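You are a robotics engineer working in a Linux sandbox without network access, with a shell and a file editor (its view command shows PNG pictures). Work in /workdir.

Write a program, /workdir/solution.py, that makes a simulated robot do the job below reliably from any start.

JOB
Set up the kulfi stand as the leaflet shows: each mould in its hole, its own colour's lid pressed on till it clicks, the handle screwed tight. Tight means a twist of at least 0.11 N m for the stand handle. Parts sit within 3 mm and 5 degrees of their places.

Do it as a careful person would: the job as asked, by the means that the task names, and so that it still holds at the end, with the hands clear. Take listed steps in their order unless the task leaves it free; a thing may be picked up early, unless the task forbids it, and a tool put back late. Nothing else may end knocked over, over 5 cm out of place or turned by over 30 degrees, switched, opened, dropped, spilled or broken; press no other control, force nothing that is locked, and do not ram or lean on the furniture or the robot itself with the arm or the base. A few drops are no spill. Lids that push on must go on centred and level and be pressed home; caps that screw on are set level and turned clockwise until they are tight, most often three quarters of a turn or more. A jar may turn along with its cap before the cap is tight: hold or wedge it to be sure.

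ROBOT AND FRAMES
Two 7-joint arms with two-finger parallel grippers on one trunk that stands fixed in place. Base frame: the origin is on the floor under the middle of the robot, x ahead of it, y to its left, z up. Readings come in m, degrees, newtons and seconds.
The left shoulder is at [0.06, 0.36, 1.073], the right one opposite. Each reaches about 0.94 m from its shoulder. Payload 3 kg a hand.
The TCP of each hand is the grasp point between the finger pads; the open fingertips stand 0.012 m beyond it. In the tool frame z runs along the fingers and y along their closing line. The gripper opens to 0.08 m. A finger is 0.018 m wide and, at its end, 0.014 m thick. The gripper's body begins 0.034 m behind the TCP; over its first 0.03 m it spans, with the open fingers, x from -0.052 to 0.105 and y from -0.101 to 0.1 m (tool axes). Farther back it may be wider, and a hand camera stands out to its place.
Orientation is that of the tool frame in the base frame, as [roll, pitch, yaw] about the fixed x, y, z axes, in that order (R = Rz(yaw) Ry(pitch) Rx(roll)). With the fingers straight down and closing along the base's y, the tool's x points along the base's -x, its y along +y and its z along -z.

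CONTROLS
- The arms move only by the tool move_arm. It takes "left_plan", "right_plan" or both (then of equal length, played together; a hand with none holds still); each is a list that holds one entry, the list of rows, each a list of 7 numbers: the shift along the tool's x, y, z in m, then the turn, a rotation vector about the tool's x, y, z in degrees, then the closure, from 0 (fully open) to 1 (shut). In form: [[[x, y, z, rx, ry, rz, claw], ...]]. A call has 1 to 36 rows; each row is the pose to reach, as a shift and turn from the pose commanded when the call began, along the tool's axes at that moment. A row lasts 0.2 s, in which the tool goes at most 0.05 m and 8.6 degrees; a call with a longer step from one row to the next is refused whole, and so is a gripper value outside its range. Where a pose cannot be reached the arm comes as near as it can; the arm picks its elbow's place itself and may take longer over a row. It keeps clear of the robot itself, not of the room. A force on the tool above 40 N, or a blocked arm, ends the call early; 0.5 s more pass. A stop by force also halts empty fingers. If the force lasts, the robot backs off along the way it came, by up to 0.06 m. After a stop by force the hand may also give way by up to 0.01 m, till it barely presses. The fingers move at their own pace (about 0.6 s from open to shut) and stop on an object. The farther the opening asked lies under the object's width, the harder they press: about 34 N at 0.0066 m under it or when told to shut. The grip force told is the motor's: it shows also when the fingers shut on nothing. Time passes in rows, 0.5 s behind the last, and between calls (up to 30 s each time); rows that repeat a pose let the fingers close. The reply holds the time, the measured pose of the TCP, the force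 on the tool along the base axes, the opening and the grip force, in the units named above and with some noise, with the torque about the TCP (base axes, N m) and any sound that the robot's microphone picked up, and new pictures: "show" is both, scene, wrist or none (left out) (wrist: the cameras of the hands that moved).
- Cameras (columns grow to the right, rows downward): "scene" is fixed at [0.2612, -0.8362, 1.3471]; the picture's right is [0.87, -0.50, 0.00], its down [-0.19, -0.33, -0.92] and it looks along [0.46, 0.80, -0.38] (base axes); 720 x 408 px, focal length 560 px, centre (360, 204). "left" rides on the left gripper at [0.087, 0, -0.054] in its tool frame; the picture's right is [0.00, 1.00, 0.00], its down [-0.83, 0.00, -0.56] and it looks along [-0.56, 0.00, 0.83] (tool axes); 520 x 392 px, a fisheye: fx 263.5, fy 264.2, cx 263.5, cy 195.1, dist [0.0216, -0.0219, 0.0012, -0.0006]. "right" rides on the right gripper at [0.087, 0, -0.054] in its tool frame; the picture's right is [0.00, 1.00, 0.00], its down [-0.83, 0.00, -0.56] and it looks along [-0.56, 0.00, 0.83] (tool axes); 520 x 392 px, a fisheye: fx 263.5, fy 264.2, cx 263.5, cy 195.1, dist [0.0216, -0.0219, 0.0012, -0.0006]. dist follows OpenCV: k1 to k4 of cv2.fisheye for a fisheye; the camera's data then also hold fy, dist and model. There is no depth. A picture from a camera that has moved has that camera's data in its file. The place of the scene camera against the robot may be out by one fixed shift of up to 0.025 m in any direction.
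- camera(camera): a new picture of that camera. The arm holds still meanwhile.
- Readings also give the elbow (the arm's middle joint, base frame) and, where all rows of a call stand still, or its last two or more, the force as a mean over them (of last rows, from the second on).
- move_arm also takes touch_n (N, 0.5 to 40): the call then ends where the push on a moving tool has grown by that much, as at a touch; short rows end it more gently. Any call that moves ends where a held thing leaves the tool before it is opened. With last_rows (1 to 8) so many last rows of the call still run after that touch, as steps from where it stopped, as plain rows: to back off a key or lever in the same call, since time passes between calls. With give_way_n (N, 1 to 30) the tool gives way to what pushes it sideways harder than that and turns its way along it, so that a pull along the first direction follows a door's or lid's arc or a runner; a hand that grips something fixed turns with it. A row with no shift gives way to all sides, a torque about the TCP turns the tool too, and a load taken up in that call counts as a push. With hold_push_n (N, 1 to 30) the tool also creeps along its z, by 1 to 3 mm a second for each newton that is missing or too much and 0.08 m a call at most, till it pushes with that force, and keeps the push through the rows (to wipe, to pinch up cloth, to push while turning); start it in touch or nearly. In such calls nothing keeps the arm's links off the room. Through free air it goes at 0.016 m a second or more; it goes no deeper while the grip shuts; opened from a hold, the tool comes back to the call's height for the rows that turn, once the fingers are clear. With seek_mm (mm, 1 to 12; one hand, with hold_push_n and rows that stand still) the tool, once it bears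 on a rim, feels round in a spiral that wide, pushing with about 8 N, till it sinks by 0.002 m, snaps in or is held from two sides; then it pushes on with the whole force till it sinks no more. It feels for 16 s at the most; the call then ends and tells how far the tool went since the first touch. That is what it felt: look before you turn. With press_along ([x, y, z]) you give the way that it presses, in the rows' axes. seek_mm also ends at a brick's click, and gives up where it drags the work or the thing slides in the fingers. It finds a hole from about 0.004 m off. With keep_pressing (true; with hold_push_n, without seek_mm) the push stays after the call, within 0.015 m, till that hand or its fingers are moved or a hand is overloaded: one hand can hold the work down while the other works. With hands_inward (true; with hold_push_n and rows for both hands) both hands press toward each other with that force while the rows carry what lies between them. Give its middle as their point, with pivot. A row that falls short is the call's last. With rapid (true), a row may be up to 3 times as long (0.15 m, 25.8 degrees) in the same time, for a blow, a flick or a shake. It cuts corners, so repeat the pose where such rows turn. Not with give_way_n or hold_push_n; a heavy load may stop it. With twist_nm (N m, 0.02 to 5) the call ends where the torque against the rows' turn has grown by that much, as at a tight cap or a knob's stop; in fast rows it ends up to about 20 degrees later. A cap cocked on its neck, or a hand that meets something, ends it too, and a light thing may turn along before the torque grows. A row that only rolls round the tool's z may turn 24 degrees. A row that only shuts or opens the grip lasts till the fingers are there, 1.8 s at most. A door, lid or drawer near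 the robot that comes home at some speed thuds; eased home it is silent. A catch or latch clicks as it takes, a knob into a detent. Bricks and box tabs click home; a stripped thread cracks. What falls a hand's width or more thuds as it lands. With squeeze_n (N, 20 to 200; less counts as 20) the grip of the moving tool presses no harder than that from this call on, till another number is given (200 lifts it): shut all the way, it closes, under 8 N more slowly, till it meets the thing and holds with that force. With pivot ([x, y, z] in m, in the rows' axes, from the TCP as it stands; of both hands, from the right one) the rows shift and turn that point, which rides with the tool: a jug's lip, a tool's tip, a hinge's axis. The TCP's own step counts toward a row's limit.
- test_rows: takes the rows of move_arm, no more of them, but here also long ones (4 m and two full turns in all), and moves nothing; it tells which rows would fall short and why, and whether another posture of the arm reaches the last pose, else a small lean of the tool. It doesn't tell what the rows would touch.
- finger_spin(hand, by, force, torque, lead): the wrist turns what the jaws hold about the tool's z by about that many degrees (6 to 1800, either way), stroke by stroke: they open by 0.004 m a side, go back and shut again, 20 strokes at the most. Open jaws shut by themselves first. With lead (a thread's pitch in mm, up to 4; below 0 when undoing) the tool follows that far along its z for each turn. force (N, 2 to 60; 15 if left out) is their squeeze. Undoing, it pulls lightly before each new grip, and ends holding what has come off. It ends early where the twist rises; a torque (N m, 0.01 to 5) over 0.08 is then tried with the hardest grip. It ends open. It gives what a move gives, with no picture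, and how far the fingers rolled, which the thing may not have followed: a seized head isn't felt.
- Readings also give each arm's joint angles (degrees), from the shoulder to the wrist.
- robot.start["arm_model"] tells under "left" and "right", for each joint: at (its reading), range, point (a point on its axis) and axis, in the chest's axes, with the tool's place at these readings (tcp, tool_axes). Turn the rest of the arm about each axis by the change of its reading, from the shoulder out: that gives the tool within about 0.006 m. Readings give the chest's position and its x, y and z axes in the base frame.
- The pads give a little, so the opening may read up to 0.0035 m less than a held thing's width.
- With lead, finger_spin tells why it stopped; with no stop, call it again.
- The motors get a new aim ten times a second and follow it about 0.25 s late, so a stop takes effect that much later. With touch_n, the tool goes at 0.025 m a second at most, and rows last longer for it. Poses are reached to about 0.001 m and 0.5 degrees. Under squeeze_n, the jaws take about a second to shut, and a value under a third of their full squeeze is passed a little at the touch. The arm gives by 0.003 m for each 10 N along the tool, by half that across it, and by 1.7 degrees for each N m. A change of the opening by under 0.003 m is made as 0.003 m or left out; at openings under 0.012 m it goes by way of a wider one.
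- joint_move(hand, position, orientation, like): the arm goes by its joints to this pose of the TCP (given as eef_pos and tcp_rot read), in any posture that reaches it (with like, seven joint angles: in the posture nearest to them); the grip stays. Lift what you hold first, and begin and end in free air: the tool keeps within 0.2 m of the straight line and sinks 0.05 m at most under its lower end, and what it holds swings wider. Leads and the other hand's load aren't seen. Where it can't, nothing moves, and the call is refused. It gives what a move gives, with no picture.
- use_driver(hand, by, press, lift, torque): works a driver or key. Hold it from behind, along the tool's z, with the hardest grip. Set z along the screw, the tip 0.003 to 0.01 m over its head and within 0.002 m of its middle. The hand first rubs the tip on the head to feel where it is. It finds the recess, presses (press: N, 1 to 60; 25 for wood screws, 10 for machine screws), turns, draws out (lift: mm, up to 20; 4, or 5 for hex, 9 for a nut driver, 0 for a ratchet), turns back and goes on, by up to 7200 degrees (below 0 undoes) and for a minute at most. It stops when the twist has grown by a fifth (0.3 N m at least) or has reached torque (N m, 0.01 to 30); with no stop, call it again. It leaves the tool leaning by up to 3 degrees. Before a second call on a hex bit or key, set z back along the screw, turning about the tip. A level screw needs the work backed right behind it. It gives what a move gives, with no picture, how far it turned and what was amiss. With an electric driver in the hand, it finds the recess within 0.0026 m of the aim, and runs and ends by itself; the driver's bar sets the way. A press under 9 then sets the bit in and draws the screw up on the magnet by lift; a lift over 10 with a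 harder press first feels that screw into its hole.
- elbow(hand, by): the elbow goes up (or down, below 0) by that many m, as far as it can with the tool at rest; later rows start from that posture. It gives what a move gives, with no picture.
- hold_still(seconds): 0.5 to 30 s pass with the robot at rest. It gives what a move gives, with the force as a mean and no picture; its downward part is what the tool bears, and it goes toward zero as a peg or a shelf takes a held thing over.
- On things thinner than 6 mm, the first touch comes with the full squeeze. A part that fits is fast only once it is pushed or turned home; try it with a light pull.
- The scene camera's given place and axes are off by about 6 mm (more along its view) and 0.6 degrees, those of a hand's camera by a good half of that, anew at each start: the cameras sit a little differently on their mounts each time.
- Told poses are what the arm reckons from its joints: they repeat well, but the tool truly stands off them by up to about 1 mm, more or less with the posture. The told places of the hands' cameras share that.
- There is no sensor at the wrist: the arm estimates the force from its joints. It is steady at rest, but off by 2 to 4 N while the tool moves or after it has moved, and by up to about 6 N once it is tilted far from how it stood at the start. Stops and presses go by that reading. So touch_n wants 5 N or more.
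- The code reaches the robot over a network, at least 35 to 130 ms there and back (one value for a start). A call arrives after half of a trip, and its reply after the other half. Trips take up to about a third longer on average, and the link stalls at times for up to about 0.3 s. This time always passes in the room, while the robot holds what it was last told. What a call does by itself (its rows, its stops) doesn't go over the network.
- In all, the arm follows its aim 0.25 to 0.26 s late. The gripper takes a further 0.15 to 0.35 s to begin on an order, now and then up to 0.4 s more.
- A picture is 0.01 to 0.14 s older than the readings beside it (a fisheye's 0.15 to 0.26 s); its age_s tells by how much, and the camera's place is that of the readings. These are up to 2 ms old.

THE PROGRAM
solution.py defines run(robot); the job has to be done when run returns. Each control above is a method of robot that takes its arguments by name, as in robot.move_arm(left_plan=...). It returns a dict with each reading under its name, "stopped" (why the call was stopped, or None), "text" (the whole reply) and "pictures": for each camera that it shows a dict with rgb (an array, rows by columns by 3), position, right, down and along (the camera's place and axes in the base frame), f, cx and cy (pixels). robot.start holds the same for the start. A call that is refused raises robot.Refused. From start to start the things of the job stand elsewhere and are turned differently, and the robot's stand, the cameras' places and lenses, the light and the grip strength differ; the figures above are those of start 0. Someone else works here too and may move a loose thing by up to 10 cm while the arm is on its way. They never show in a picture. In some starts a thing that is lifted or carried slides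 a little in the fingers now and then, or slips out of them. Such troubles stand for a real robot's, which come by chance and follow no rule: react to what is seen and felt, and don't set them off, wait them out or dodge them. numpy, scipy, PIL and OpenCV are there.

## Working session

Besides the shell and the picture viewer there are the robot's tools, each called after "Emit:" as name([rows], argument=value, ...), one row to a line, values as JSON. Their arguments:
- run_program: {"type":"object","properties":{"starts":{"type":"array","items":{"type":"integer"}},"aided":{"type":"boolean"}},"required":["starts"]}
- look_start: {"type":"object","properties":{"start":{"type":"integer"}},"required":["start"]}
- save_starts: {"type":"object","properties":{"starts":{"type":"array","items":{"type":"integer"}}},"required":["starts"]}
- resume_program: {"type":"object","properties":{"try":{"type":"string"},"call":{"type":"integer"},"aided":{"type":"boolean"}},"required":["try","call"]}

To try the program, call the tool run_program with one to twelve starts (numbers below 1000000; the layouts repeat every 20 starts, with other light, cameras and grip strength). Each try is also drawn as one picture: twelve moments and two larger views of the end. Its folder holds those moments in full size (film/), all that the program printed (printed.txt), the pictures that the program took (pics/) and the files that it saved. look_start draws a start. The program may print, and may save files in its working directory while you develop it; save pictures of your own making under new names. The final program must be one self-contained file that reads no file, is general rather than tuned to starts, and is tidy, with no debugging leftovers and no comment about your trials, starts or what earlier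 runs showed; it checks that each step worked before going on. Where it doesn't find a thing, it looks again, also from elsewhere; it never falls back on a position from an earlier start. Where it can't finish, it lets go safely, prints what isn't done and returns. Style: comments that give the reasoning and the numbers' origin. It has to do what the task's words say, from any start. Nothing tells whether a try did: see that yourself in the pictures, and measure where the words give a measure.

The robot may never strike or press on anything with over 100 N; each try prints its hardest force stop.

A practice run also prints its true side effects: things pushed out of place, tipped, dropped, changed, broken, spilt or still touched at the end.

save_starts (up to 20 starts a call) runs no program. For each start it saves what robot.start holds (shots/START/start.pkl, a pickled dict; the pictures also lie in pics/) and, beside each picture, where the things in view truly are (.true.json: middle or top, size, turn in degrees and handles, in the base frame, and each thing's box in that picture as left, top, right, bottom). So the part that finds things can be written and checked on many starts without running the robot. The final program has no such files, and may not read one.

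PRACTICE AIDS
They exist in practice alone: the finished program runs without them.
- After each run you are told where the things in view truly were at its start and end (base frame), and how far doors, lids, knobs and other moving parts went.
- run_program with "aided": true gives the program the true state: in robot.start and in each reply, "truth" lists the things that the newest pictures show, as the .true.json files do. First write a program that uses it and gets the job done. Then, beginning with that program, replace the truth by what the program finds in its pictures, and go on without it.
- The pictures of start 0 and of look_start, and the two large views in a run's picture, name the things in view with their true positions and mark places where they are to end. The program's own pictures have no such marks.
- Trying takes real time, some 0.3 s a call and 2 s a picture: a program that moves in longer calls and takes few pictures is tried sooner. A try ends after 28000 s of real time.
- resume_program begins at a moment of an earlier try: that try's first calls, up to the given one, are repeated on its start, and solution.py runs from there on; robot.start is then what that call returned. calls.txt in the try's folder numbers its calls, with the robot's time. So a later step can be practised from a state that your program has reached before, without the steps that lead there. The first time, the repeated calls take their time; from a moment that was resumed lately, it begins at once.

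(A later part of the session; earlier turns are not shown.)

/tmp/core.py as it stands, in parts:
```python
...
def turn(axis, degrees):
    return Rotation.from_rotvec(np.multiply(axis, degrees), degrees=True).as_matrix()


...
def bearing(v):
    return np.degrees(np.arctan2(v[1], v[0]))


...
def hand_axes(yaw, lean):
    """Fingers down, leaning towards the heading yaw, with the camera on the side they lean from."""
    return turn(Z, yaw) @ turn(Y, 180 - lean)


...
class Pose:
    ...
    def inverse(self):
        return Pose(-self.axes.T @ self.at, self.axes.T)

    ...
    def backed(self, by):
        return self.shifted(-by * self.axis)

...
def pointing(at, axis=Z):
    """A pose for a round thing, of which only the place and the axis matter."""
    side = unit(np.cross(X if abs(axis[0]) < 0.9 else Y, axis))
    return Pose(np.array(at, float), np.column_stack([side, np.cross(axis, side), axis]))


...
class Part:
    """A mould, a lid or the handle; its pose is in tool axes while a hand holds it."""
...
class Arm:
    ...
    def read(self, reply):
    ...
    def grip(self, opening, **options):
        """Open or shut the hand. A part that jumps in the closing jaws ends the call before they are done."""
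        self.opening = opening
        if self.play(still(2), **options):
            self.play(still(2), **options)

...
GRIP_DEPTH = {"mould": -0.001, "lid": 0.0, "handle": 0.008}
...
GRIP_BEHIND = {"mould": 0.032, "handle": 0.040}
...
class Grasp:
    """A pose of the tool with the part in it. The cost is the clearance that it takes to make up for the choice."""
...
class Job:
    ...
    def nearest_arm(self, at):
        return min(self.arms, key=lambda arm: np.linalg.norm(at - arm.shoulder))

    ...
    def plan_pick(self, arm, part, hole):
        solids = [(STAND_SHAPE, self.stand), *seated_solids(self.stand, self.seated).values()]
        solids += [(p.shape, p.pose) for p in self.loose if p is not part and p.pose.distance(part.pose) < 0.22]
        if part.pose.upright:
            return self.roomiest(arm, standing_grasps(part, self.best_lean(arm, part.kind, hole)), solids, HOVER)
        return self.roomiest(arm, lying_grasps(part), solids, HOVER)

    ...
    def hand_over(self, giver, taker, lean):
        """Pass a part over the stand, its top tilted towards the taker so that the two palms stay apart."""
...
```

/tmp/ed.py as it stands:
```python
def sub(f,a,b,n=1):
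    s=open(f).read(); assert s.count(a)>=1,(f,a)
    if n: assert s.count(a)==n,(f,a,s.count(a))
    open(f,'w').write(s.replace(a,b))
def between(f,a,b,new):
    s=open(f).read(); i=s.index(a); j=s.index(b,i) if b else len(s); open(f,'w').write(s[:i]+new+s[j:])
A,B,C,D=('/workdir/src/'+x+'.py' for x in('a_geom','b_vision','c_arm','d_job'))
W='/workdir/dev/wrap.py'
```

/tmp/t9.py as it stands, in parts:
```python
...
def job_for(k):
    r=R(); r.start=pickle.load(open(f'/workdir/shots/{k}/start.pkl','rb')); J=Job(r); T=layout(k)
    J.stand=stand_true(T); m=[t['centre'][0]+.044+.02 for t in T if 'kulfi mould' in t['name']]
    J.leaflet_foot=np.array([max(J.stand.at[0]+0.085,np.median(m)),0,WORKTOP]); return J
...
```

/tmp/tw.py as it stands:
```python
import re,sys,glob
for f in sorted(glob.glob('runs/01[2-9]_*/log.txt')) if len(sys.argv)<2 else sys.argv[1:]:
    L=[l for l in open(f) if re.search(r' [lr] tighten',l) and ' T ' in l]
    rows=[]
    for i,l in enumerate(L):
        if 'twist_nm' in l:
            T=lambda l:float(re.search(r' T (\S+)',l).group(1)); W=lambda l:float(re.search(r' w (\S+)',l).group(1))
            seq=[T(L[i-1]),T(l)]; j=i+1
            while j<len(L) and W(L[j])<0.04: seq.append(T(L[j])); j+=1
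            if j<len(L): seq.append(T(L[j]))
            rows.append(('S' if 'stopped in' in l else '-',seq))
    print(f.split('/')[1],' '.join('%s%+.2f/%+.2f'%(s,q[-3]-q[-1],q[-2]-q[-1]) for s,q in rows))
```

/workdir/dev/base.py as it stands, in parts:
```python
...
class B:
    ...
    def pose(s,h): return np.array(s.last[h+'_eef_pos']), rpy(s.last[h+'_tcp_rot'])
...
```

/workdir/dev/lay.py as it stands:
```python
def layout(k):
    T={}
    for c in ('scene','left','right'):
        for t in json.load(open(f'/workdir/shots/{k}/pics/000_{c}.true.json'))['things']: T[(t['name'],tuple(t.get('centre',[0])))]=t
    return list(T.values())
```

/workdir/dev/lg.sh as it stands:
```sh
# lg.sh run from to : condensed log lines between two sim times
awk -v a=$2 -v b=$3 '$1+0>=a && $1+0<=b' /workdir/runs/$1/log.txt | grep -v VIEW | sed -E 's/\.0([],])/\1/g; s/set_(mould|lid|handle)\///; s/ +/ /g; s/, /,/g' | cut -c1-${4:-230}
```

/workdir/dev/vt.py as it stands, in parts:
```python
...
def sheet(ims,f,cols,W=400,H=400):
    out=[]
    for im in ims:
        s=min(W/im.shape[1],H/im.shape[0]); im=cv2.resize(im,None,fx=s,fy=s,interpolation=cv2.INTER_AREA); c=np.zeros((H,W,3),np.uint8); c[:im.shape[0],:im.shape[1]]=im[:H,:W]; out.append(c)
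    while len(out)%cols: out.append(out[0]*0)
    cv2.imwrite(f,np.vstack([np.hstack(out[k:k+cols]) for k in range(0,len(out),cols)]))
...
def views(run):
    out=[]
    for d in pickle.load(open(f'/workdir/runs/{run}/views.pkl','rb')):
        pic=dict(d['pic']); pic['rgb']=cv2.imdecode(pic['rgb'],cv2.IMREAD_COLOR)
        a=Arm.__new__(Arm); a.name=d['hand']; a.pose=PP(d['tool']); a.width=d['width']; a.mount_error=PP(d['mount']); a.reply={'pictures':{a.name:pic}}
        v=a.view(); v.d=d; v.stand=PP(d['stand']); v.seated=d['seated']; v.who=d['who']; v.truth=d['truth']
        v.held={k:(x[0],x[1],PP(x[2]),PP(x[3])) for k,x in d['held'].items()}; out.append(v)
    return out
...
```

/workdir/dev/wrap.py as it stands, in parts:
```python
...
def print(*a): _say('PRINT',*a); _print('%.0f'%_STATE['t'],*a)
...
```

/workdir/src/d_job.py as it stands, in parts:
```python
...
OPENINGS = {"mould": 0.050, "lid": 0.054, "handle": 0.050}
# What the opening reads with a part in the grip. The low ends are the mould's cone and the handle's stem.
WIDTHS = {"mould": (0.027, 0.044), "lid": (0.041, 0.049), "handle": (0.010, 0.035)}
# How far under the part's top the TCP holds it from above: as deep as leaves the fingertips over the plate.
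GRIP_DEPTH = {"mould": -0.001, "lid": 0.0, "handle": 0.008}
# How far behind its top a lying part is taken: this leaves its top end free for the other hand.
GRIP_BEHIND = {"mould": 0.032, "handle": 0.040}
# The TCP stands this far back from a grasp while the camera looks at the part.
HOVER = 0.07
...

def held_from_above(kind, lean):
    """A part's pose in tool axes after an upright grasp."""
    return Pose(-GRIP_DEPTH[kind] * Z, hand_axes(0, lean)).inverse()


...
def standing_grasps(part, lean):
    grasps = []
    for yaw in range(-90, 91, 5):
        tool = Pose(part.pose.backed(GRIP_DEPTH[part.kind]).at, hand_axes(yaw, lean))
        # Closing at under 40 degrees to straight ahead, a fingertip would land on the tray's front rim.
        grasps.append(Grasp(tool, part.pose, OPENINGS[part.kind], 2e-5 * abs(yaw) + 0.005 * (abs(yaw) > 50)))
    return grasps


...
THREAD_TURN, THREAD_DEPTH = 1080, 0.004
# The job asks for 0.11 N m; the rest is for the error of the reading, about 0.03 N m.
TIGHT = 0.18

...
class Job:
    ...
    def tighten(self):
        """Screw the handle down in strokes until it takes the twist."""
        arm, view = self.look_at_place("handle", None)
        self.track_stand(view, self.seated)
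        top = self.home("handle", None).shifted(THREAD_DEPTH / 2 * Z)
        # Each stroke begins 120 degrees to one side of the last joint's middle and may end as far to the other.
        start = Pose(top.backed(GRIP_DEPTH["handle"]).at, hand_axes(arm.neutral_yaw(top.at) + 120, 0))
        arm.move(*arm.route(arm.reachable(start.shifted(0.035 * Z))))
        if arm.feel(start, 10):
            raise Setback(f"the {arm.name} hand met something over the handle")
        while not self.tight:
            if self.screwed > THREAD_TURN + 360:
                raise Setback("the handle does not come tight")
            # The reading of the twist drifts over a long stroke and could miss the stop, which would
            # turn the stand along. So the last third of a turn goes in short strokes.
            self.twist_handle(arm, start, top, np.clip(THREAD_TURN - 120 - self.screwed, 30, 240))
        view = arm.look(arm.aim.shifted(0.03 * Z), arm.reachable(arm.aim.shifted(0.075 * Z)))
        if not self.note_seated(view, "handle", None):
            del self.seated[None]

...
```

```bash
cd /workdir; python3 /tmp/tw.py runs/014_*/log.txt; for r in runs/014_*; do echo -n "$r clicks $(grep -c -E 'heard.*(snap|click)' $r/log.txt) other: "; grep -oE 'heard.*' $r/log.txt | grep -vE 'snap|click' | cut -c1-80 | sort | uniq -c | tr '\n' ';'; echo; done; sh dev/lg.sh 014_start300 160 215 250
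```

```text
014_start300 -+0.04/+0.03 --0.03/-0.02 --0.05/+0.03 --0.03/-0.01 --0.01/+0.00 --0.01/-0.03 --0.01/-0.02 -+0.21/+0.16
014_start301 --0.03/-0.02 --0.03/-0.02 S+0.00/+0.00 -+0.00/+0.02 --0.04/-0.03 -+0.00/+0.01 -+0.00/+0.00 -+0.00/+0.02 -+0.17/+0.16 S+0.46/+0.37
014_start302 --0.01/-0.03 -+0.00/+0.01 --0.04/-0.03 -+0.00/+0.01 --0.01/-0.02 --0.01/+0.00 -+0.07/+0.04 S+0.17/+0.14 S+0.45/+0.32
014_start303 -+0.00/-0.01 S+0.00/+0.02 -+0.04/+0.04 S+0.08/+0.07 -+0.00/+0.00 --0.01/+0.00 --0.05/-0.02 -+0.01/+0.00 S+0.13/+0.10 S+0.34/+0.31
014_start304 --0.02/+0.00 --0.02/+0.02 --0.03/-0.02 --0.03/-0.02 -+0.02/+0.00 -+0.04/+0.02 -+0.00/+0.01 -+0.18/+0.15 S+0.25/+0.28
014_start305 -+0.00/-0.01 --0.03/-0.02 --0.05/-0.06 --0.03/-0.04 --0.01/+0.00 -+0.02/+0.02 --0.01/-0.01 S+0.12/+0.12 S+0.39/+0.29
014_start306 -+0.00/+0.02 --0.05/-0.03 -+0.02/+0.01 --0.02/-0.02 -+0.02/+0.01 -+0.00/+0.00 S-0.01/-0.04 -+0.19/+0.15
014_start307 --0.04/-0.02 --0.02/-0.01 --0.03/-0.04 --0.02/-0.01 -+0.01/+0.01 -+0.00/-0.01 -+0.00/-0.02 -+0.18/+0.15 S+0.22/+0.17
014_start308 -+0.00/-0.01 --0.05/-0.01 -+0.03/+0.02 --0.02/-0.02 -+0.01/+0.00 -+0.01/+0.01 -+0.05/+0.02 -+0.21/+0.17
014_start309 -+0.01/+0.00 --0.02/-0.02 -+0.02/+0.01 -+0.00/+0.00 --0.03/-0.02 -+0.07/+0.02 --0.02/-0.02 -+0.16/+0.14 S+0.25/+0.21
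014_start310 -+0.01/+0.02 -+0.01/+0.01 --0.03/-0.01 -+0.01/+0.02 --0.02/-0.02 --0.01/-0.03 -+0.01/+0.00 S+0.11/+0.12 S+0.16/+0.17 S+0.48/+0.33
014_start311 -+0.02/-0.02 S-0.02/-0.01 --0.02/-0.02 S+0.01/+0.01 --0.08/-0.04 -+0.00/-0.01 -+0.00/+0.00 --0.03/-0.01 S+0.45/+0.38
runs/014_start300 clicks 6 other: 
runs/014_start301 clicks 6 other: 
runs/014_start302 clicks 6 other: 
runs/014_start303 clicks 6 other: 
runs/014_start304 clicks 6 other: 
runs/014_start305 clicks 6 other: 
runs/014_start306 clicks 6 other: 
runs/014_start307 clicks 6 other: 
runs/014_start308 clicks 6 other: 
runs/014_start309 clicks 6 other: 
runs/014_start310 clicks 6 other: 
runs/014_start311 clicks 6 other: 
 160.8 #69 r seat_mould 8 {'touch_n': 6} [741.7,-61.3,964.3] [-179.8,9.9,-155.2] w 0.0352 F [-0.7,2.7,0.2] T 0.08 q [38,37,-18,86,14,50,-9] stopped in row 8 (right hand): the force on the tool changed by as much as was asked; the commanded pose now l
 162.2 #70 r release 2 [741.7,-61.3,964.3] [-179.8,9.9,-155.2] w 0.0503 F [-0.8,2.6,-0.1] T 0.09 q [38,37,-18,86,14,50,-9]
 163.8 #71 r release 5 [741.2,-62.2,1039.4] [-179.8,9.9,-155.2] w 0.0503 F [-0.8,2.9,-1.7] T -0.07 q [38,33,-19,81,12,58,-8] miss [-0.5,-0.9,0.1]
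 163.8 #71 STAND q 0.87 moved 2.4 yaw 29.3
 163.8 #71 SEATED 4 mould True q 1.00 [-0.3,-0.1,0]
 166.0 #72 r park 8 [670.9,-311.4,1112.1] [-179.9,5.1,-179.9] w 0.0503 F [-0.6,2.1,-0.1] T -0.05 q [32,8,-28,105,4,63,2] miss [-0.2,0.3,0.1]
 166.0 #72 PICK left mould pink merit 6.1 [23,-0,-14] [825.2,148.4,888.5] [0.99,-0,0.16] 
 168.6 #73 l pick/close_in/measure_loose 10 [785.3,169.9,958.3] [-165.9,0.5,-157.3] w 0.0799 F [0,0.3,0] T -0.28 q [3,38,12,83,5,51,32] miss [0.3,-0.3,0]
 168.6 #73 PICK left mould pink merit 6.6 [23,-0,-14] [826.3,148.2,888.5] [0.99,0,0.16] 
 170.0 #74 l pick 1 [788.5,165.3,939.3] [-166.4,0.4,-157.3] w 0.0729 F [-0.2,0.5,0.7] T -0.23 q [4,41,12,82,4,50,33] miss [0.4,-0.3,0.4]
 172.8 #75 l pick 11 {'touch_n': 10} [793.2,154.2,890.1] [-166.4,0.4,-157.3] w 0.0729 F [-0.9,0.5,1.4] T -0.1 q [5,46,11,80,4,46,33] miss [0.3,-0.5,-0.2]
 175.0 #76 l pick 2 {'squeeze_n': 24} [792.9,155.3,891] [-166.3,0,-156.8] w 0.0414 F [-1.1,0,2.4] T -0.18 q [5,46,11,80,4,47,33]
 175.9 #77 l pick 2 [790.2,160.9,920] [-166.2,0,-156.8] w 0.0422 F [0.5,-1.7,1.8] T -0.13 q [5,43,12,81,4,49,33] miss [0,-0,0.6]
 180.9 #78 l hand_over 20 [700.6,3.3,1069.8] [-179.9,45.1,90.1] w 0.0414 F [1,0.1,2.1] T -0.11 q [-20,37,53,93,18,45,-79] miss [-0.5,0.8,0]
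 184.8 #79 r hand_over 17 [700.8,-47.9,1127.6] [-179.9,45.7,-89.9] w 0.0644 F [0.3,3.5,-1.7] T 0.2 q [29,22,-14,90,55,66,-96] miss [0.1,-0.3,0.1]
 186.1 #80 l hand_over 3 [700.5,2.8,1069.6] [-179.9,45,90.2] w 0.0414 F [1.5,-0.3,2.3] T -0.23 q [-20,37,53,93,18,45,-79] miss [-0.3,-0.1,-0.2]
 186.1 #80 HELD mould q 0.67 change [10.8,-0.9,-8.1] [-0.3,-26.8,1.8] | fit | prior 
 188.1 #81 r hand_over 4 [699.1,-11.5,1114.2] [-178.3,17.9,-90.1] w 0.0644 F [0.1,2.3,-0.8] T 0.1 q [39,28,-19,78,26,69,-75] miss [0.3,0,0.4]
 190.0 #82 r hand_over 6 {'touch_n': 10} [699.4,-9.5,1101.4] [-178.1,18.2,-89.9] w 0.0644 F [0.1,0.5,-0.1] T 0.04 q [39,28,-18,79,27,67,-75] stopped in row 6 (right hand): the force on the tool changed by as much as was asked (hand on the other arm);
 190.0 #82 PRINT Setback: the hands met at the handover.
 190.9 #83 r recover/withdraw 2 [698.2,-25.4,1147.5] [-178,18,-89.9] w 0.0644 F [-0.4,1.8,-0.6] T 0.1 q [38,26,-19,76,25,72,-74] miss [0.4,-0.3,-1.4]
 194.1 #84 r recover/withdraw/park 13 [669.9,-312.2,1113.4] [-179.9,5,179.7] w 0.0644 F [-0.3,2.4,-1.1] T -0.01 q [38,8,-35,105,5,64,2] miss [-1.2,-0.5,1.4]
 194.9 #85 l recover/withdraw 1 [700.9,3.1,1066.2] [-180,45.4,89.9] w 0.0414 F [0.5,-1.3,1.4] T -0.06 q [-20,38,53,93,18,44,-79] miss [0.2,0.3,-3.5]
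 199.6 #86 l recover/withdraw/put_down 20 [792.2,154.7,930.3] [-166.2,0.3,-157.1] w 0.0414 F [0.3,-0.5,0.3] T -0.15 q [5,43,12,80,4,50,34] miss [-0.7,-0,-0]
 201.8 #87 l recover/withdraw/put_down 14 {'touch_n': 7} [794,154.7,916.2] [-166.2,0.3,-157.1] w 0.0414 F [1.2,-0.1,0.1] T -0.18 q [5,44,12,80,4,49,33] stopped in row 8 (left hand): the force on the tool changed by as much as was asked; the commanded
 203.2 #88 l recover/withdraw/put_down 2 [792.4,155.1,916.5] [-166.2,0.3,-157.1] w 0.0603 F [1.1,-0.5,0.4] T -0.12 q [5,44,12,80,4,48,33]
 204.2 #89 l recover/withdraw 2 [787.8,166,965] [-166.2,0.3,-157.1] w 0.0603 F [0.6,-0.7,-0.7] T -0.2 q [4,39,12,81,5,52,33] miss [-1.3,0.4,0.2]
 207.1 #90 l recover/withdraw/park 8 [670.9,307.4,1112.2] [-179.7,4.8,-179.9] w 0.0603 F [1.2,-1.1,-0.2] T -0.26 q [-4,7,10,105,-2,64,6] miss [-0.2,-0.9,0.2]
 209.9 #91 r look_at_place 11 [687.6,-31.4,1030.2] [-179.9,10,-152.3] w 0.0503 F [0.3,1.1,-1.3] T 0.16 q [46,26,-21,93,12,53,-7] miss [-1.1,-0.4,0.2]
 209.9 #91 STAND q 0.71 moved 1.4 yaw 29.2
 209.9 #91 SEATED 3 mould False q 0.00 [0,0,0]
 212.3 #92 r park 9 [671.2,-312.6,1112.8] [-179.7,4.9,179.9] w 0.0503 F [-0.5,1.8,-2.6] T 0.12 q [34,8,-32,105,4,64,2] miss [0.1,0.4,0.8]
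 214.3 #93 l survey 3 [671.3,307,1112] [180,5.3,-179.9] w 0.0603 F [1,-1.1,-0.3] T -0.27 q [-4,7,10,105,-2,63,6] miss [0.2,-0,0]
```

```bash
cd /workdir; cat > /tmp/t14.py <<'E'
exec(open('/workdir/dev/vt.py').read())
V=views('014_start300')
c=[v for v in V if 73<=v.d['call']<=100]
for v in c: print(v.d['call'],v.d['hand'],v.who)
c=[v for v in c if v.d['call'] in(73,79,80,93)]+[v for v in c if 'measure' in v.who and v.d['call']>90][:2]
sheet([v.picture['rgb'][::-1,::-1,::-1] for v in c],'/workdir/v/a.png',3,520,392)
E
python3 /tmp/t14.py; sh dev/lg.sh 014_start300 215 260 200; cat > /tmp/pk.py <<'E'
import re,glob,sys
rows=[]
for f in sorted(glob.glob('/workdir/runs/01[2-9]_*/log.txt')):
    L=open(f).read().split('\n'); last=None
    for i,l in enumerate(L):
        if ' PICK ' in l and 'mould' in l: last=l
        if re.search(r"pick 2 \{'squeeze_n': 24",l) and 'stopped' not in l:
            a=eval(re.search(r'merit \S+ (\[.*?\])',last).group(1)); w=float(re.search(r' w (\S+)',l).group(1))
            h=next((x for x in L[i:i+14] if 'HELD' in x),'')
            m=re.search(r'q (\S+) change (\[.*?\]) (\[.*?\])',h)
            rows.append((abs(a[0]),f.split('/')[-2],a,w,m and m.groups()))
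print(len(rows))
for r in sorted(rows,key=lambda r:-r[0]):
    if r[0]>=8 or r[3]>0.036: print(*r[1:])
E
python3 /tmp/pk.py
```

```text
73 left pick/close_in/measure_loose
79 right hand_over
80 left hand_over
91 right look_at_place
93 left survey
94 right survey
95 left choose_part/loose_parts
96 right choose_part/loose_parts
97 left choose_part/loose_parts
100 left pick/close_in/measure_loose
 217.0 #94 r survey 3 [670.7,-312.8,1111.6] [179.9,5,179.9] w 0.0503 F [-1.2,2.5,-2] T 0.02 q [34,8,-32,105,4,63,2] miss [-0.4,0.2,-0.4]
 217.0 #94 LOOSE [('lp',[678,225,882]),('lp',[827,148,881]),('lo',[679,305,881]),('lg',[676,146,881]),('mo',[814,-355,889]),('mg',[815,-275,889]),('lp',[668,-193,882]),('lo',[666,-354,881]),('lg',[667
 220.3 #95 l choose_part/loose_parts 3 [671.3,307.2,1112.1] [179.6,4.9,-179.9] w 0.0799 F [1.1,-0.9,-0.4] T -0.24 q [-4,7,10,105,-2,63,7] miss [0.2,0.2,0.1]
 221.6 #96 r choose_part/loose_parts 3 [670.7,-312.7,1111.6] [179.9,5,179.9] w 0.0799 F [-1.4,2.5,-2.1] T 0.01 q [34,8,-32,105,4,63,2] miss [-0.4,0.3,-0.4]
 223.6 #97 l choose_part/loose_parts 6 [720.6,177,1082.5] [180,5.1,-179.9] w 0.0799 F [1.1,0.5,0.2] T -0.32 q [5,22,13,89,-7,65,20] miss [-0.5,-0,0.5]
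 225.2 #98 l choose_part/loose_parts/park 4 [671.2,307.4,1111.2] [-179.8,4.9,179.8] w 0.0799 F [0.7,-1.2,0.4] T -0.21 q [-4,7,10,105,-2,63,6] miss [0.1,0.4,-0.8]
 225.2 #98 PICK left mould pink merit 5.6 [30,-10,-14] [829.6,164.4,888.5] [0.9,0.42,0.16] 
 226.9 #99 l pick/close_in/measure_loose 5 [780,161.5,1060.1] [-166,9.7,-150] w 0.0799 F [0.4,0.3,0.8] T -0.45 q [7,28,9,87,-2,49,44] miss [0.1,-0.2,0.1]
 231.8 #100 l pick/close_in/measure_loose 5 {'touch_n': 10} [792.6,210.1,977.1] [-165.9,9.8,-150] w 0.0799 F [0.6,-0.3,-0.8] T -0.16 q [4,33,9,91,-0,40,39] miss [-0.6,0.2,0]
 234.9 #101 l pick/close_in/measure_loose 4 {'touch_n': 10} [779.9,161.7,956.6] [-166,10.1,-149.7] w 0.0799 F [0.5,1.5,-0.2] T -0.46 q [8,34,8,93,-2,37,45] miss [0,0,-0.5]
 234.9 #101 PICK left mould pink merit 7.7 [30,-10,-14] [827.7,164.5,889.9] [0.9,0.41,0.13] 
 236.4 #102 l pick 1 [783.6,159.8,940.4] [-166,10,-150.2] w 0.0588 F [-0.1,0.9,-1.5] T -0.18 q [8,36,8,92,-2,36,44] miss [0.4,0.1,0.3]
 239.1 #103 l pick 11 {'touch_n': 10} [796.4,153.5,891.9] [-166.1,10,-150.2] w 0.0588 F [1,0.8,-0.2] T -0.31 q [8,43,9,88,-5,33,46] miss [-0.1,0.2,-0.5]
 241.1 #104 l pick 2 {'squeeze_n': 24} [796.3,153.5,892] [-166.1,10,-150.2] w 0.034 F [1.2,0.6,-0.5] T -0.06 q [8,43,9,88,-5,33,46]
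 242.1 #105 l pick 2 [788.5,157.8,921] [-166.1,10,-150.2] w 0.034 F [1.7,-0.7,-0.9] T -0.21 q [7,39,9,90,-4,34,46] miss [0,0.6,0.2]
 246.8 #106 l hand_over 19 [700.9,1.2,1068.2] [179.6,56.8,89.7] w 0.034 F [2.2,-0.5,1.8] T -0.16 q [-32,50,70,97,11,37,-80] miss [-0.2,-0.3,0.5]
 250.8 #107 r hand_over 17 [700.3,-49.8,1127.4] [-179.5,45.7,-89.5] w 0.064 F [-0.5,2.3,-0.1] T 0.08 q [31,22,-17,90,56,67,-97] miss [-0.4,0.3,-0.5]
 252.0 #108 l hand_over 3 [701.5,2.1,1068.1] [179.7,56.8,89.9] w 0.034 F [1.6,-1.4,1.5] T -0.18 q [-32,50,69,97,11,37,-80] miss [0.5,0.8,0.1]
 252.0 #108 HELD mould q 0.77 change [1.1,-1.3,-0.8] [0.1,-1,2.1] | fit | prior 
 253.3 #109 r hand_over 1 [698.9,-36.9,1112] [-177.6,45,-89.7] w 0.064 F [-0.9,1.5,-0.1] T 0.03 q [32,22,-17,92,56,62,-98] miss [-0.3,-1,0.7]
 255.1 #110 r hand_over 6 {'touch_n': 10} [699.6,-21.3,1090.5] [-177.7,45,-89.7] w 0.064 F [-0.4,2.4,-0.4] T 0.15 q [33,24,-16,92,58,60,-98] miss [-0.5,0.3,-0.3]
 257.3 #111 r hand_over 2 {'squeeze_n': 24} [700.2,-21.4,1090.2] [-177.7,44.9,-89.7] w 0.0348 F [0.9,2.5,-0.6] T -0.04 q [33,24,-16,92,58,60,-98]
 258.6 #112 l hand_over 2 [701.2,1.7,1068] [179.6,56.8,89.8] w 0.0599 F [1.1,-1.1,1.6] T -0.22 q [-32,50,70,97,11,37,-80]
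114
014_start300 [30.0, -10.0, -14.0] 0.034 ('0.77', '[1.1, -1.3, -0.8]', '[0.1, -1.0, 2.1]')
014_start307 [28.0, 0.0, 0.0] 0.0336 ('0.93', '[-2.2, -0.4, 0.3]', '[0.1, 1.0, -0.4]')
013_start207 [26.0, -0.0, -14.0] 0.0332 ('0.94', '[-3.7, 0.8, -1.4]', '[0.3, -1.0, -2.2]')
013_start213 [-25.0, 0.0, 0.0] 0.0332 ('0.94', '[-2.6, 0.4, -1.2]', '[-0.1, -1.2, 0.7]')
014_start301 [25.0, 0.0, 0.0] 0.0385 ('0.78', '[6.4, 0.7, -1.4]', '[-0.8, -1.4, 5.5]')
014_start303 [25.0, 0.0, 0.0] 0.038 ('0.84', '[2.2, 0.1, 0.0]', '[-0.8, -0.1, 5.1]')
014_start306 [24.0, 0.0, 0.0] 0.0391 ('0.87', '[5.0, -0.6, -0.4]', '[-1.1, -0.9, 7.1]')
014_start310 [-24.0, 0.0, 0.0] 0.034 ('0.86', '[-0.6, -0.3, 0.5]', '[-0.2, -1.3, 1.0]')
013_start200 [23.0, -0.0, -14.0] 0.038 ('0.93', '[4.1, -0.2, -1.9]', '[-1.0, -0.2, 5.9]')
013_start207 [-23.0, -0.0, 14.0] 0.0384 ('0.89', '[4.5, -1.4, -3.3]', '[0.3, 0.1, -2.0]')
014_start300 [23.0, -0.0, -14.0] 0.0414 ('0.67', '[10.8, -0.9, -8.1]', '[-0.3, -26.8, 1.8]')
014_start306 [-23.0, 0.0, 0.0] 0.0344 ('0.87', '[-0.2, 1.4, -2.7]', '[0.7, -2.0, -4.4]')
014_start307 [-23.0, -0.0, 14.0] 0.0336 ('0.96', '[-2.5, 1.3, -1.4]', '[0.4, -0.4, -2.6]')
014_start308 [-23.0, -0.0, 14.0] 0.0343 ('0.98', '[-2.1, 0.7, -0.9]', '[0.7, 0.3, -4.5]')
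014_start304 [-22.0, -0.0, 14.0] 0.0385 ('0.85', '[2.2, 1.7, -2.3]', '[0.4, -0.3, -2.6]')
014_start311 [22.0, 0.0, 0.0] 0.0334 ('0.89', '[-2.8, -1.5, -0.8]', '[-0.7, 1.9, 4.5]')
014_start305 [21.0, 0.0, 0.0] 0.0342 ('0.92', '[-1.5, -2.4, 0.4]', '[-0.8, -0.3, 5.4]')
014_start309 [21.0, 0.0, 0.0] 0.034 ('0.88', '[-1.5, -2.9, 1.2]', '[-0.8, 0.8, 5.4]')
013_start216 [20.0, 0.0, 0.0] 0.0343 ('0.84', '[-1.5, -2.0, -0.6]', '[-0.9, -0.3, 5.8]')
014_start301 [-20.0, 0.0, 0.0] 0.0339 ('0.91', '[-0.8, -0.7, -0.1]', '[-0.2, -0.4, 1.0]')
014_start302 [20.0, 0.0, 0.0] 0.0346 ('0.71', '[0.6, -3.1, 0.8]', '[-1.1, 0.7, 7.1]')
014_start304 [20.0, -0.0, -14.0] 0.0345 ('0.86', '[0.8, -1.3, 0.0]', '[-0.7, 1.0, 4.2]')
013_start205 [19.0, 0.0, 0.0] 0.033 ('0.95', '[-2.9, -0.0, -1.9]', '[-0.3, -0.7, 2.1]')
014_start309 [-18.0, 0.0, 0.0] 0.0343 ('0.88', '[0.6, 1.7, -1.8]', '[0.7, -1.1, -4.7]')
014_start310 [17.0, -0.0, 7.0] 0.0347 ('0.93', '[-0.1, -1.9, -0.6]', '[-0.8, -2.2, 5.5]')
014_start300 [-16.0, 0.0, 0.0] 0.0333 ('0.82', '[-2.8, 1.0, -1.1]', '[0.3, -2.3, -2.2]')
013_start200 [-15.0, 0.0, 0.0] 0.0339 ('0.95', '[-3.0, 2.0, 0.2]', '[0.9, -0.6, -5.6]')
013_start200 [15.0, 0.0, 0.0] 0.0345 ('0.93', '[-1.9, -0.7, -1.0]', '[-0.3, -2.4, 1.8]')
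013_start213 [15.0, 0.0, 0.0] 0.0335 ('0.85', '[-1.6, 1.2, -0.4]', '[0.4, -0.0, -2.5]')
013_start218 [-15.0, 0.0, 0.0] 0.034 ('0.89', '[-0.6, 0.4, -1.3]', '[0.4, 0.1, -2.8]')
014_start311 [-15.0, 0.0, 0.0] 0.0336 ('0.82', '[-1.0, 2.5, -2.1]', '[0.8, 0.0, -5.3]')
013_start207 [13.0, -10.0, 0.0] 0.034 ('0.82', '[-0.3, -0.6, -0.1]', '[0.0, -0.8, 1.4]')
014_start302 [13.0, 0.0, 0.0] 0.0343 ('0.86', '[0.5, -3.3, -1.4]', '[-1.0, -2.3, 6.3]')
013_start216 [-12.0, -0.0, 14.0] 0.0347 ('0.82', '[-3.2, 0.5, 12.4]', '[0.3, 3.8, -2.2]')
013_start218 [12.0, 0.0, 0.0] 0.035 ('0.87', '[0.0, -1.6, -2.5]', '[-0.9, -0.9, 5.9]')
014_start302 [-12.0, 0.0, 0.0] 0.0343 ('0.94', '[-0.1, 0.8, -1.5]', '[0.8, -0.9, -5.2]')
014_start306 [12.0, 0.0, 0.0] 0.0347 ('0.81', '[-0.4, -2.9, -0.2]', '[-1.0, 0.0, 6.7]')
013_start216 [11.0, 0.0, 0.0] 0.0343 ('0.88', '[-1.1, -2.6, -1.7]', '[-0.8, -1.4, 5.4]')
014_start303 [-10.0, 0.0, 0.0] 0.0342 ('0.77', '[-1.7, 1.6, 3.1]', '[0.8, 1.4, -4.9]')
014_start305 [-10.0, 0.0, 0.0] 0.0342 ('0.98', '[-0.3, 2.7, -1.5]', '[0.9, -1.1, -6.0]')
014_start310 [10.0, 0.0, 0.0] 0.0347 ('0.95', '[1.3, -1.3, -1.6]', '[-0.7, -0.5, 4.5]')
014_start300 [9.0, 0.0, 0.0] 0.0348 ('0.83', '[0.2, -3.2, -1.8]', '[-1.2, -2.3, 7.6]')
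```

View /workdir/v/a.png

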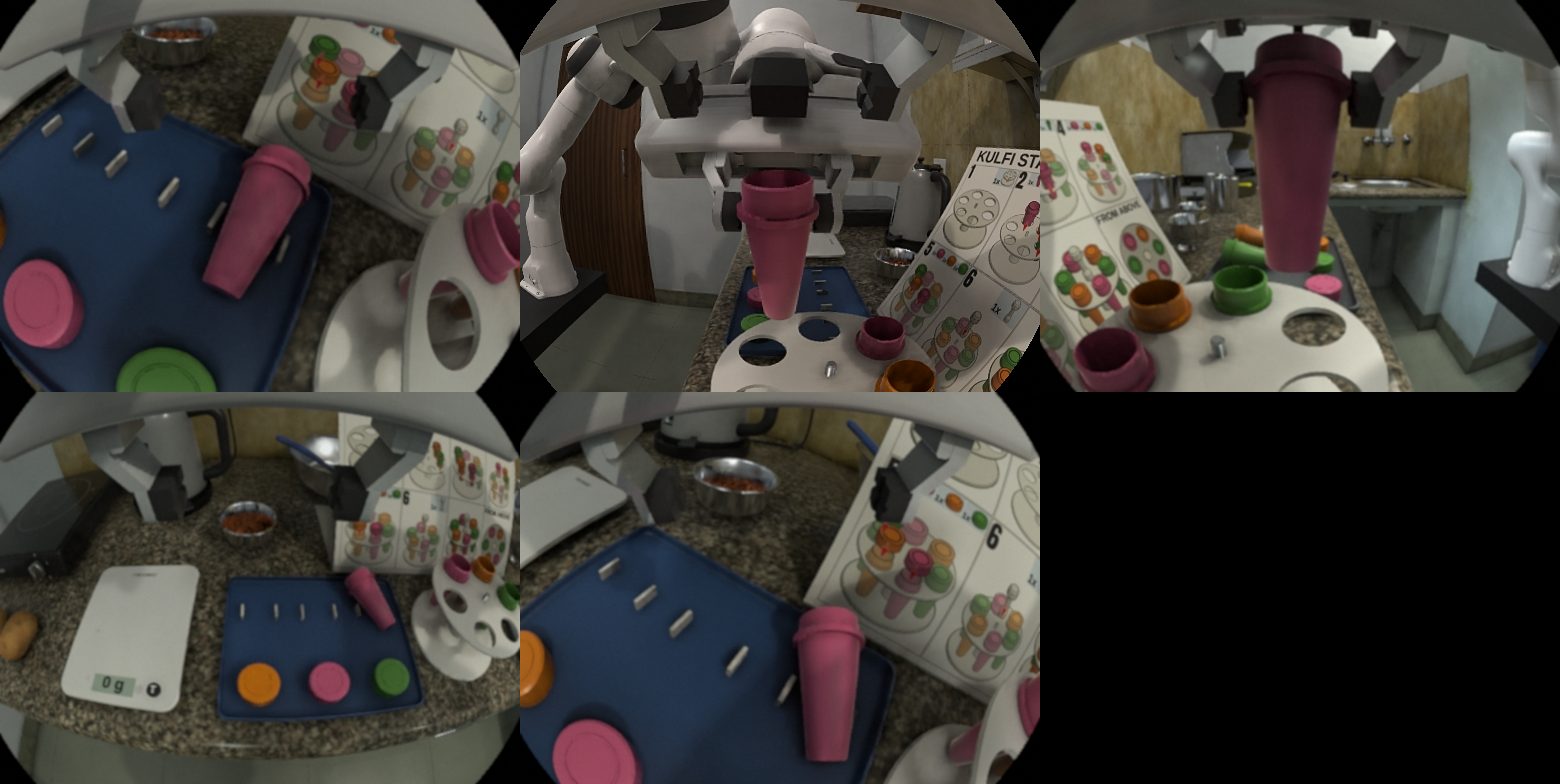

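```bash
cd /workdir; cat > /tmp/ho.py <<'E'
import re,glob,sys,numpy as np
rows=[]
for f in sorted(glob.glob('/workdir/runs/'+(sys.argv[1] if len(sys.argv)>1 else '01[1-9]')+'_*/log.txt')):
    L=open(f).read().split('\n')
    for i,l in enumerate(L):
        if re.search(r"hand_over(/take)? 2 \{'squeeze_n': 24",l) and 'stopped' not in l:
            w=float(re.search(r' w (\S+)',l).group(1))
            p=next((x for x in L[i:i+14] if 'PLACE' in x),''); a=re.search(r'merit \S+ (\[.*?\])',p)
            h=next((x for x in L[i:i+14] if 'HELD' in x),'')
            m=re.search(r'q (\S+) change (\[.*?\]) (\[.*?\])',h)
            if m: rows.append((w,f.split('/')[-2],a and eval(a.group(1)),m.group(1),eval(m.group(2)),eval(m.group(3))))
print(len(rows),np.percentile([r[0] for r in rows],[0,10,50,90,100]))
for r in sorted(rows,key=lambda r:-r[0]):
    if r[0]>0.0362 or abs(r[5][1])>6 or np.linalg.norm(r[4])>5: print(*r)
import collections
d=collections.defaultdict(list)
for r in rows:
    if r[2]: d[round(-r[2][1]/5)*5].append(r[0])
for k in sorted(d): print('lean',k,len(d[k]),sum(x>0.0362 for x in d[k]))
E
python3 /tmp/ho.py; cat /tmp/t9.py
```

```text
227 [0.034   0.0342  0.0345  0.03494 0.0395 ]
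0.0395 011_start65 None 0.87 [4.8, -1.3, 3.6] [-0.1, 2.4, 0.0]
0.0394 013_start200 [-25.0, -15.0, 0.0] 0.89 [-6.3, 0.4, 6.0] [-0.4, 21.0, 0.1]
0.0394 013_start200 [55.0, -15.0, 0.0] 0.96 [3.2, 0.2, 1.8] [0.0, 0.6, -0.0]
0.0391 012_start104 None 0.90 [-2.3, 0.2, -0.5] [0.0, 2.6, -0.0]
0.0376 012_start111 None 0.95 [-0.4, 0.3, 0.7] [1.2, 0.6, -0.2]
0.0353 011_start99 None 0.65 [-9.6, -0.7, 12.6] [2.1, 0.8, -0.4]
0.0347 011_start99 None 0.66 [-8.0, -0.1, 8.2] [0.2, -0.6, -0.0]
0.0345 011_start48 None 0.81 [-5.2, -0.8, 4.7] [0.6, 2.0, -0.1]
0.0345 014_start304 [45.0, -10.0, -0.0] 0.98 [-2.0, 0.3, 5.9] [0.1, 2.3, -0.0]
0.0344 011_start99 None 0.73 [-7.6, -0.6, 7.3] [-0.4, 2.2, 0.1]
0.0344 011_start99 None 0.78 [-1.4, -1.0, 11.0] [0.2, 0.2, -0.0]
0.0344 011_start99 None 0.58 [-8.9, -1.0, 8.6] [0.9, -0.5, -0.2]
0.0344 014_start300 [25.0, -10.0, -0.0] 0.90 [-1.2, 0.0, 5.2] [0.0, -0.0, -0.0]
0.0343 013_start218 [20.0, -10.0, 0.0] 0.98 [-3.6, 0.1, 4.2] [-0.5, -0.3, 0.1]
0.034 014_start311 [55.0, -10.0, -0.0] 0.86 [-0.4, 0.2, 5.6] [0.1, 4.3, -0.0]
lean 10 102 0
lean 15 5 2
lean 20 1 0
exec(open('/workdir/dev/vt.py').read())
import multiprocessing as mp
class R: pass
def job_for(k):
    r=R(); r.start=pickle.load(open(f'/workdir/shots/{k}/start.pkl','rb')); J=Job(r); T=layout(k)
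    J.stand=stand_true(T); m=[t['centre'][0]+.044+.02 for t in T if 'kulfi mould' in t['name']]
    J.leaflet_foot=np.array([max(J.stand.at[0]+0.085,np.median(m)),0,WORKTOP]); return J
def one(k):
    J=job_for(k); out=[]; t=time.time()
    for kind in('mould','lid','handle'):
        J.seated={h:'mould' if kind=='mould' else 'lid' for h in range(6)}
        row=[]
        for arm in J.arms:
            for h in(range(6) if kind!='handle' else [None]):
                lean=J.best_lean(arm,kind,h); r0=J.plan_place(arm,Part(kind,'',held_from_above(kind,lean)),h)[0]
                rs=[J.plan_place(arm,Part(kind,'',held_from_above(kind,lean+d)),h)[0] for d in(-24,24)]
                row.append('%d:%.0f/%.0f/%.0f'%(lean,r0*1e3,rs[0]*1e3,rs[1]*1e3))
        out.append(kind[0]+' '+' '.join(row))
    top=J.home('handle',None).at; a=J.nearest_arm(top)
    return '%d stand %s tighten overreach %.1f  t%.0f\n  '%(k,J.stand.at[:2],1e3*a.overreach(Pose(top-0.006*Z,hand_axes(0,0))),time.time()-t)+'\n  '.join(out)
if __name__=='__main__':
    with mp.Pool(4) as p:
        for s in p.map(one,[0,7,10,18,19,13,4,16]): print(s)
```

```bash
cd /workdir; cat > /tmp/t15.py <<'E'
exec(open('/tmp/t9.py').read().split('def one')[0])
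def mk(k2):
    def lying_grasps(part):
        middle, grasps = part.pose.backed(0.044).at, []
        for skew, roll, lean in product(range(-25, 26, 5), (-14, -7, 0, 7, 14), (0, 10, 20)):
            axis = turn(Z, skew) @ part.pose.axis
            squared = pointing(middle + 0.044 * axis, axis)
            tool = Pose(squared.backed(GRIP_BEHIND[part.kind]+k2*abs(skew)).at, turn(axis, roll) @ hand_axes(bearing(axis), lean))
            g=Grasp(tool.backed(0.005 + abs(roll) / 7000), squared, 0.056 + abs(skew) / 1500,1.2e-4 * abs(skew) + 2e-4 * abs(roll) + 5e-5 * abs(lean - 10)); g.p=(skew,roll,lean)
            grasps.append(g)
        return grasps
    return lying_grasps
def one(k):
    J=job_for(k); T=layout(k); J.loose=[]
    for t in T:
        if 'kulfi mould' in t['name']:
            ax=turn(Z,t['yaw']+88)@turn(Y,-9)@X; J.loose.append(Part('mould',t['name'].split()[0],pointing(np.array(t['centre'])+.044*ax,ax)))
    J.seated={h:'mould' for h in range(6)}; out=[]
    for p in J.loose:
        if abs(p.pose.at[1]-J.stand.at[1])<0.2:
            r=[]
            for k2 in(0,0.0002,0.0003):
                globals()['lying_grasps']=mk(k2); room,g=J.plan_pick(J.nearest_arm(p.pose.at),p,0); r.append('%.1f%s'%(room*1e3,g.p))
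            out.append(' '.join(r))
    return '%d '%k+' | '.join(out)
if __name__=='__main__':
    with mp.Pool(2) as p:
        for s in p.map(one,range(20)): print(s)
E
python3 /tmp/t15.py
```

```text
0 6.6(25, -14, 0) 4.1(25, -14, 0) 2.1(15, -14, 0) | 12.0(-15, 0, 0) 12.0(-20, 0, 0) 12.0(-20, 0, 0)
1 10.2(25, 0, 0) 7.3(25, 0, 0) 8.2(25, -14, 0) | 11.1(-20, 0, 0) 12.0(-25, 0, 0) 12.0(-25, 0, 0)
2 11.1(20, 0, 0) 12.0(20, 0, 0) 12.0(25, 0, 0) | 12.0(-15, 0, 0) 12.0(-15, 0, 0) 12.0(-15, 0, 0)
3 10.2(25, 0, 0) 5.6(25, 0, 0) 3.2(25, 0, 0) | 12.0(-5, 0, 0) 11.5(-5, 0, 0) 12.0(-10, 0, 0)
4 8.5(25, -14, 0) 7.2(25, -14, 0) 5.0(15, -14, 0) | 5.2(-25, 0, 0) 6.0(-25, 14, 0) 4.7(-20, 14, 0)
5 11.1(20, 0, 0) 12.0(25, 0, 0) 12.0(25, 0, 0) | 12.0(-10, 0, 0) 12.0(-10, 0, 0) 12.0(-10, 0, 0)
6 10.4(25, 0, 0) 8.2(25, 0, 0) 5.8(25, 0, 0) | 11.2(-20, 0, 0) 12.0(-25, 0, 0) 12.0(-25, 0, 0)
7 9.5(25, 0, 0) 8.4(25, -14, 0) 6.5(25, -14, 0) | 5.6(-25, 14, 0) 2.8(-15, 14, 0) 0.9(-5, 14, 0)
8 6.2(25, -14, 0) 4.9(25, -14, 0) 2.5(10, -14, 0) | 4.7(-25, 14, 0) 2.7(-20, 14, 0) 1.8(-20, 14, 0)
9 10.2(20, 0, 0) 12.0(25, 0, 0) 12.0(25, 0, 0) | 12.0(-15, 0, 0) 12.0(-20, 0, 0) 12.0(-20, 0, 0)
10 12.0(10, 0, 0) 12.0(15, 0, 0) 12.0(15, 0, 0) | 8.9(-25, 0, 0) 8.2(-25, 14, 0) 6.3(-25, 14, 0)
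11 10.0(20, 0, 0) 12.0(25, 0, 0) 10.9(25, 0, 0) | 12.0(-15, 0, 0) 12.0(-15, 0, 0) 11.5(-15, 0, 0)
12 12.0(0, 0, 0) 12.0(0, 0, 0) 12.0(0, 0, 0) | 12.0(0, 0, 0) 12.0(0, 0, 0) 12.0(0, 0, 0)
13 12.0(15, 0, 0) 12.0(15, 0, 0) 12.0(20, 0, 0) | 10.2(-25, 0, 0) 7.1(-25, 0, 0) 4.7(-25, 0, 0)
14 5.1(25, -14, 0) 2.8(15, -14, 0) 2.6(15, -14, 0) | 5.9(-25, 14, 0) 2.8(-15, 14, 0) 2.6(-15, 14, 0)
15 8.0(25, -14, 0) 5.1(25, -14, 0) 2.8(10, -14, 0) | 12.0(-15, 0, 0) 12.0(-20, 0, 0) 12.0(-20, 0, 0)
16 11.2(20, 0, 0) 12.0(25, 0, 0) 12.0(25, 0, 0) | 3.3(-15, 14, 0) 2.3(-15, 14, 0) 2.4(-20, 14, 0)
17 12.0(15, 0, 0) 12.0(15, 0, 0) 12.0(15, 0, 0) | 11.0(-20, 0, 0) 12.0(-25, 0, 0) 12.0(-25, 0, 0)
18 12.0(10, 0, 0) 12.0(10, 0, 0) 12.0(10, 0, 0) | 12.0(-15, 0, 0) 12.0(-20, 0, 0) 12.0(-20, 0, 0)
19 11.1(20, 0, 0) 12.0(25, 0, 0) 12.0(25, 0, 0) | 11.0(-20, 0, 0) 12.0(-25, 0, 0) 12.0(-25, 0, 0)
```

```bash
cd /workdir; cat > /tmp/e3.py <<'E'
exec(open('/tmp/ed.py').read())
between(D,"# What the opening reads with","# How far behind its top a lying",'''# What the opening reads with a part in the grip. The low ends are the mould's cone and the handle's
# stem. A mould that reads more is caught by its flange, on which it would pivot.
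WIDTHS = {"mould": (0.027, 0.040), "lid": (0.041, 0.049), "handle": (0.010, 0.035)}
# How far under its top the fingertips reach on a part taken from above: short of the mould's flange,
# 4 mm short of the lid's lower edge, and just past the handle's knob.
TIP_DEPTH = {"mould": 0.0123, "lid": 0.0134, "handle": 0.021}
''')
sub(D,'''def held_from_above(kind, lean):
    """A part's pose in tool axes after an upright grasp."""
    return Pose(-GRIP_DEPTH[kind] * Z, hand_axes(0, lean)).inverse()
''','''def grip_depth(kind, lean):
    """The TCP's depth under the part's top. The fingertips end 0.012 m past the TCP and 0.009 m to each side."""
    return TIP_DEPTH[kind] - 0.012 * np.cos(np.radians(lean)) - 0.009 * np.sin(np.radians(lean))


def held_from_above(kind, lean):
    """A part's pose in tool axes after an upright grasp."""
    return Pose(-grip_depth(kind, lean) * Z, hand_axes(0, lean)).inverse()
''')
sub(D,"part.pose.backed(GRIP_DEPTH[part.kind]).at","part.pose.backed(grip_depth(part.kind, lean)).at")
sub(D,'top.backed(GRIP_DEPTH["handle"]).at','top.backed(grip_depth("handle", 0)).at')
sub(D,'''# The job asks for 0.11 N m; the rest is for the error of the reading, about 0.03 N m.
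TIGHT = 0.18''','''# The job asks for 0.11 N m; the rest is three times the error of the reading.
TIGHT = 0.2''')
E
python3 /tmp/e3.py; grep -n GRIP_DEPTH src/* dev/*; for r in 301:412:440 310:314:340 311:334:360; do IFS=: read a b c <<< "$r"; sh dev/lg.sh 014_start$a $b $c 330 | grep -E "PICK|LOOSE|squeeze|PRINT" | cut -c1-260; echo; done
```

```text
 414.8 #182 PICK right lid orange merit 12.0 [-5,-10,-0] [677.5,-250.1,881.5] [-0,-0,1] 
 420.3 #185 r pick 2 {'squeeze_n': 200} [677.1,-249.5,881.3] [-180,10,174.8] w 0.0 F [-0.9,-0.5,0.3] T -0.06 q [17,25,-6,118,-0,28,17]
 421.9 #186 PRINT Setback: the right hand missed the orange lid.
 433.6 #192 LOOSE [('lg',[677,250,881]),('lo',[737,-191,882]),('hw',[714,-354,939])]
 433.6 #192 PICK right lid orange merit 12.0 [0,-10,0] [737.3,-191.3,881.5] [-0,0,1] 

 315.9 #135 PICK right lid pink merit 12.0 [20,-10,0] [617.2,-250.1,881.6] [-0,-0,1] 
 321.9 #138 r pick 2 {'squeeze_n': 200} [617.2,-250.4,881.4] [179.9,10,-160.1] w 0.0 F [0,-0.1,0.5] T 0.17 q [4,17,7,131,-1,22,-9]
 323.6 #139 PRINT Setback: the right hand missed the pink lid.
 336.8 #145 LOOSE [('lp',[628,180,881]),('lo',[627,260,881]),('lg',[628,101,881]),('lp',[678,-295,881]),('lo',[619,-407,882]),('lg',[617,-327,881]),('hw',[718,-513,939])]
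 336.8 #145 PICK right lid pink merit 12.0 [0,-10,0] [677.7,-295.4,881.5] [0,-0,1] 

 336.1 #149 PICK right lid orange merit 12.0 [0,-10,0] [628.2,-400.5,881.6] [-0,-0,1] 
 341.9 #152 r pick 2 {'squeeze_n': 200} [628.4,-400.5,881.9] [180,10,-179.8] w 0.0 F [-1.1,-0.7,0.6] T 0.31 q [1,17,-5,130,6,22,-8]
 343.5 #153 PRINT Setback: the right hand missed the orange lid.
 355.4 #159 LOOSE [('lp',[612,184,881]),('lo',[611,264,881]),('lg',[613,105,881]),('lo',[687,-380,881]),('lg',[627,-323,882]),('hw',[665,-523,939])]
 355.4 #159 PICK right lid orange merit 12.0 [0,-10,0] [686.9,-379.7,881.5] [0,0,1] 
```

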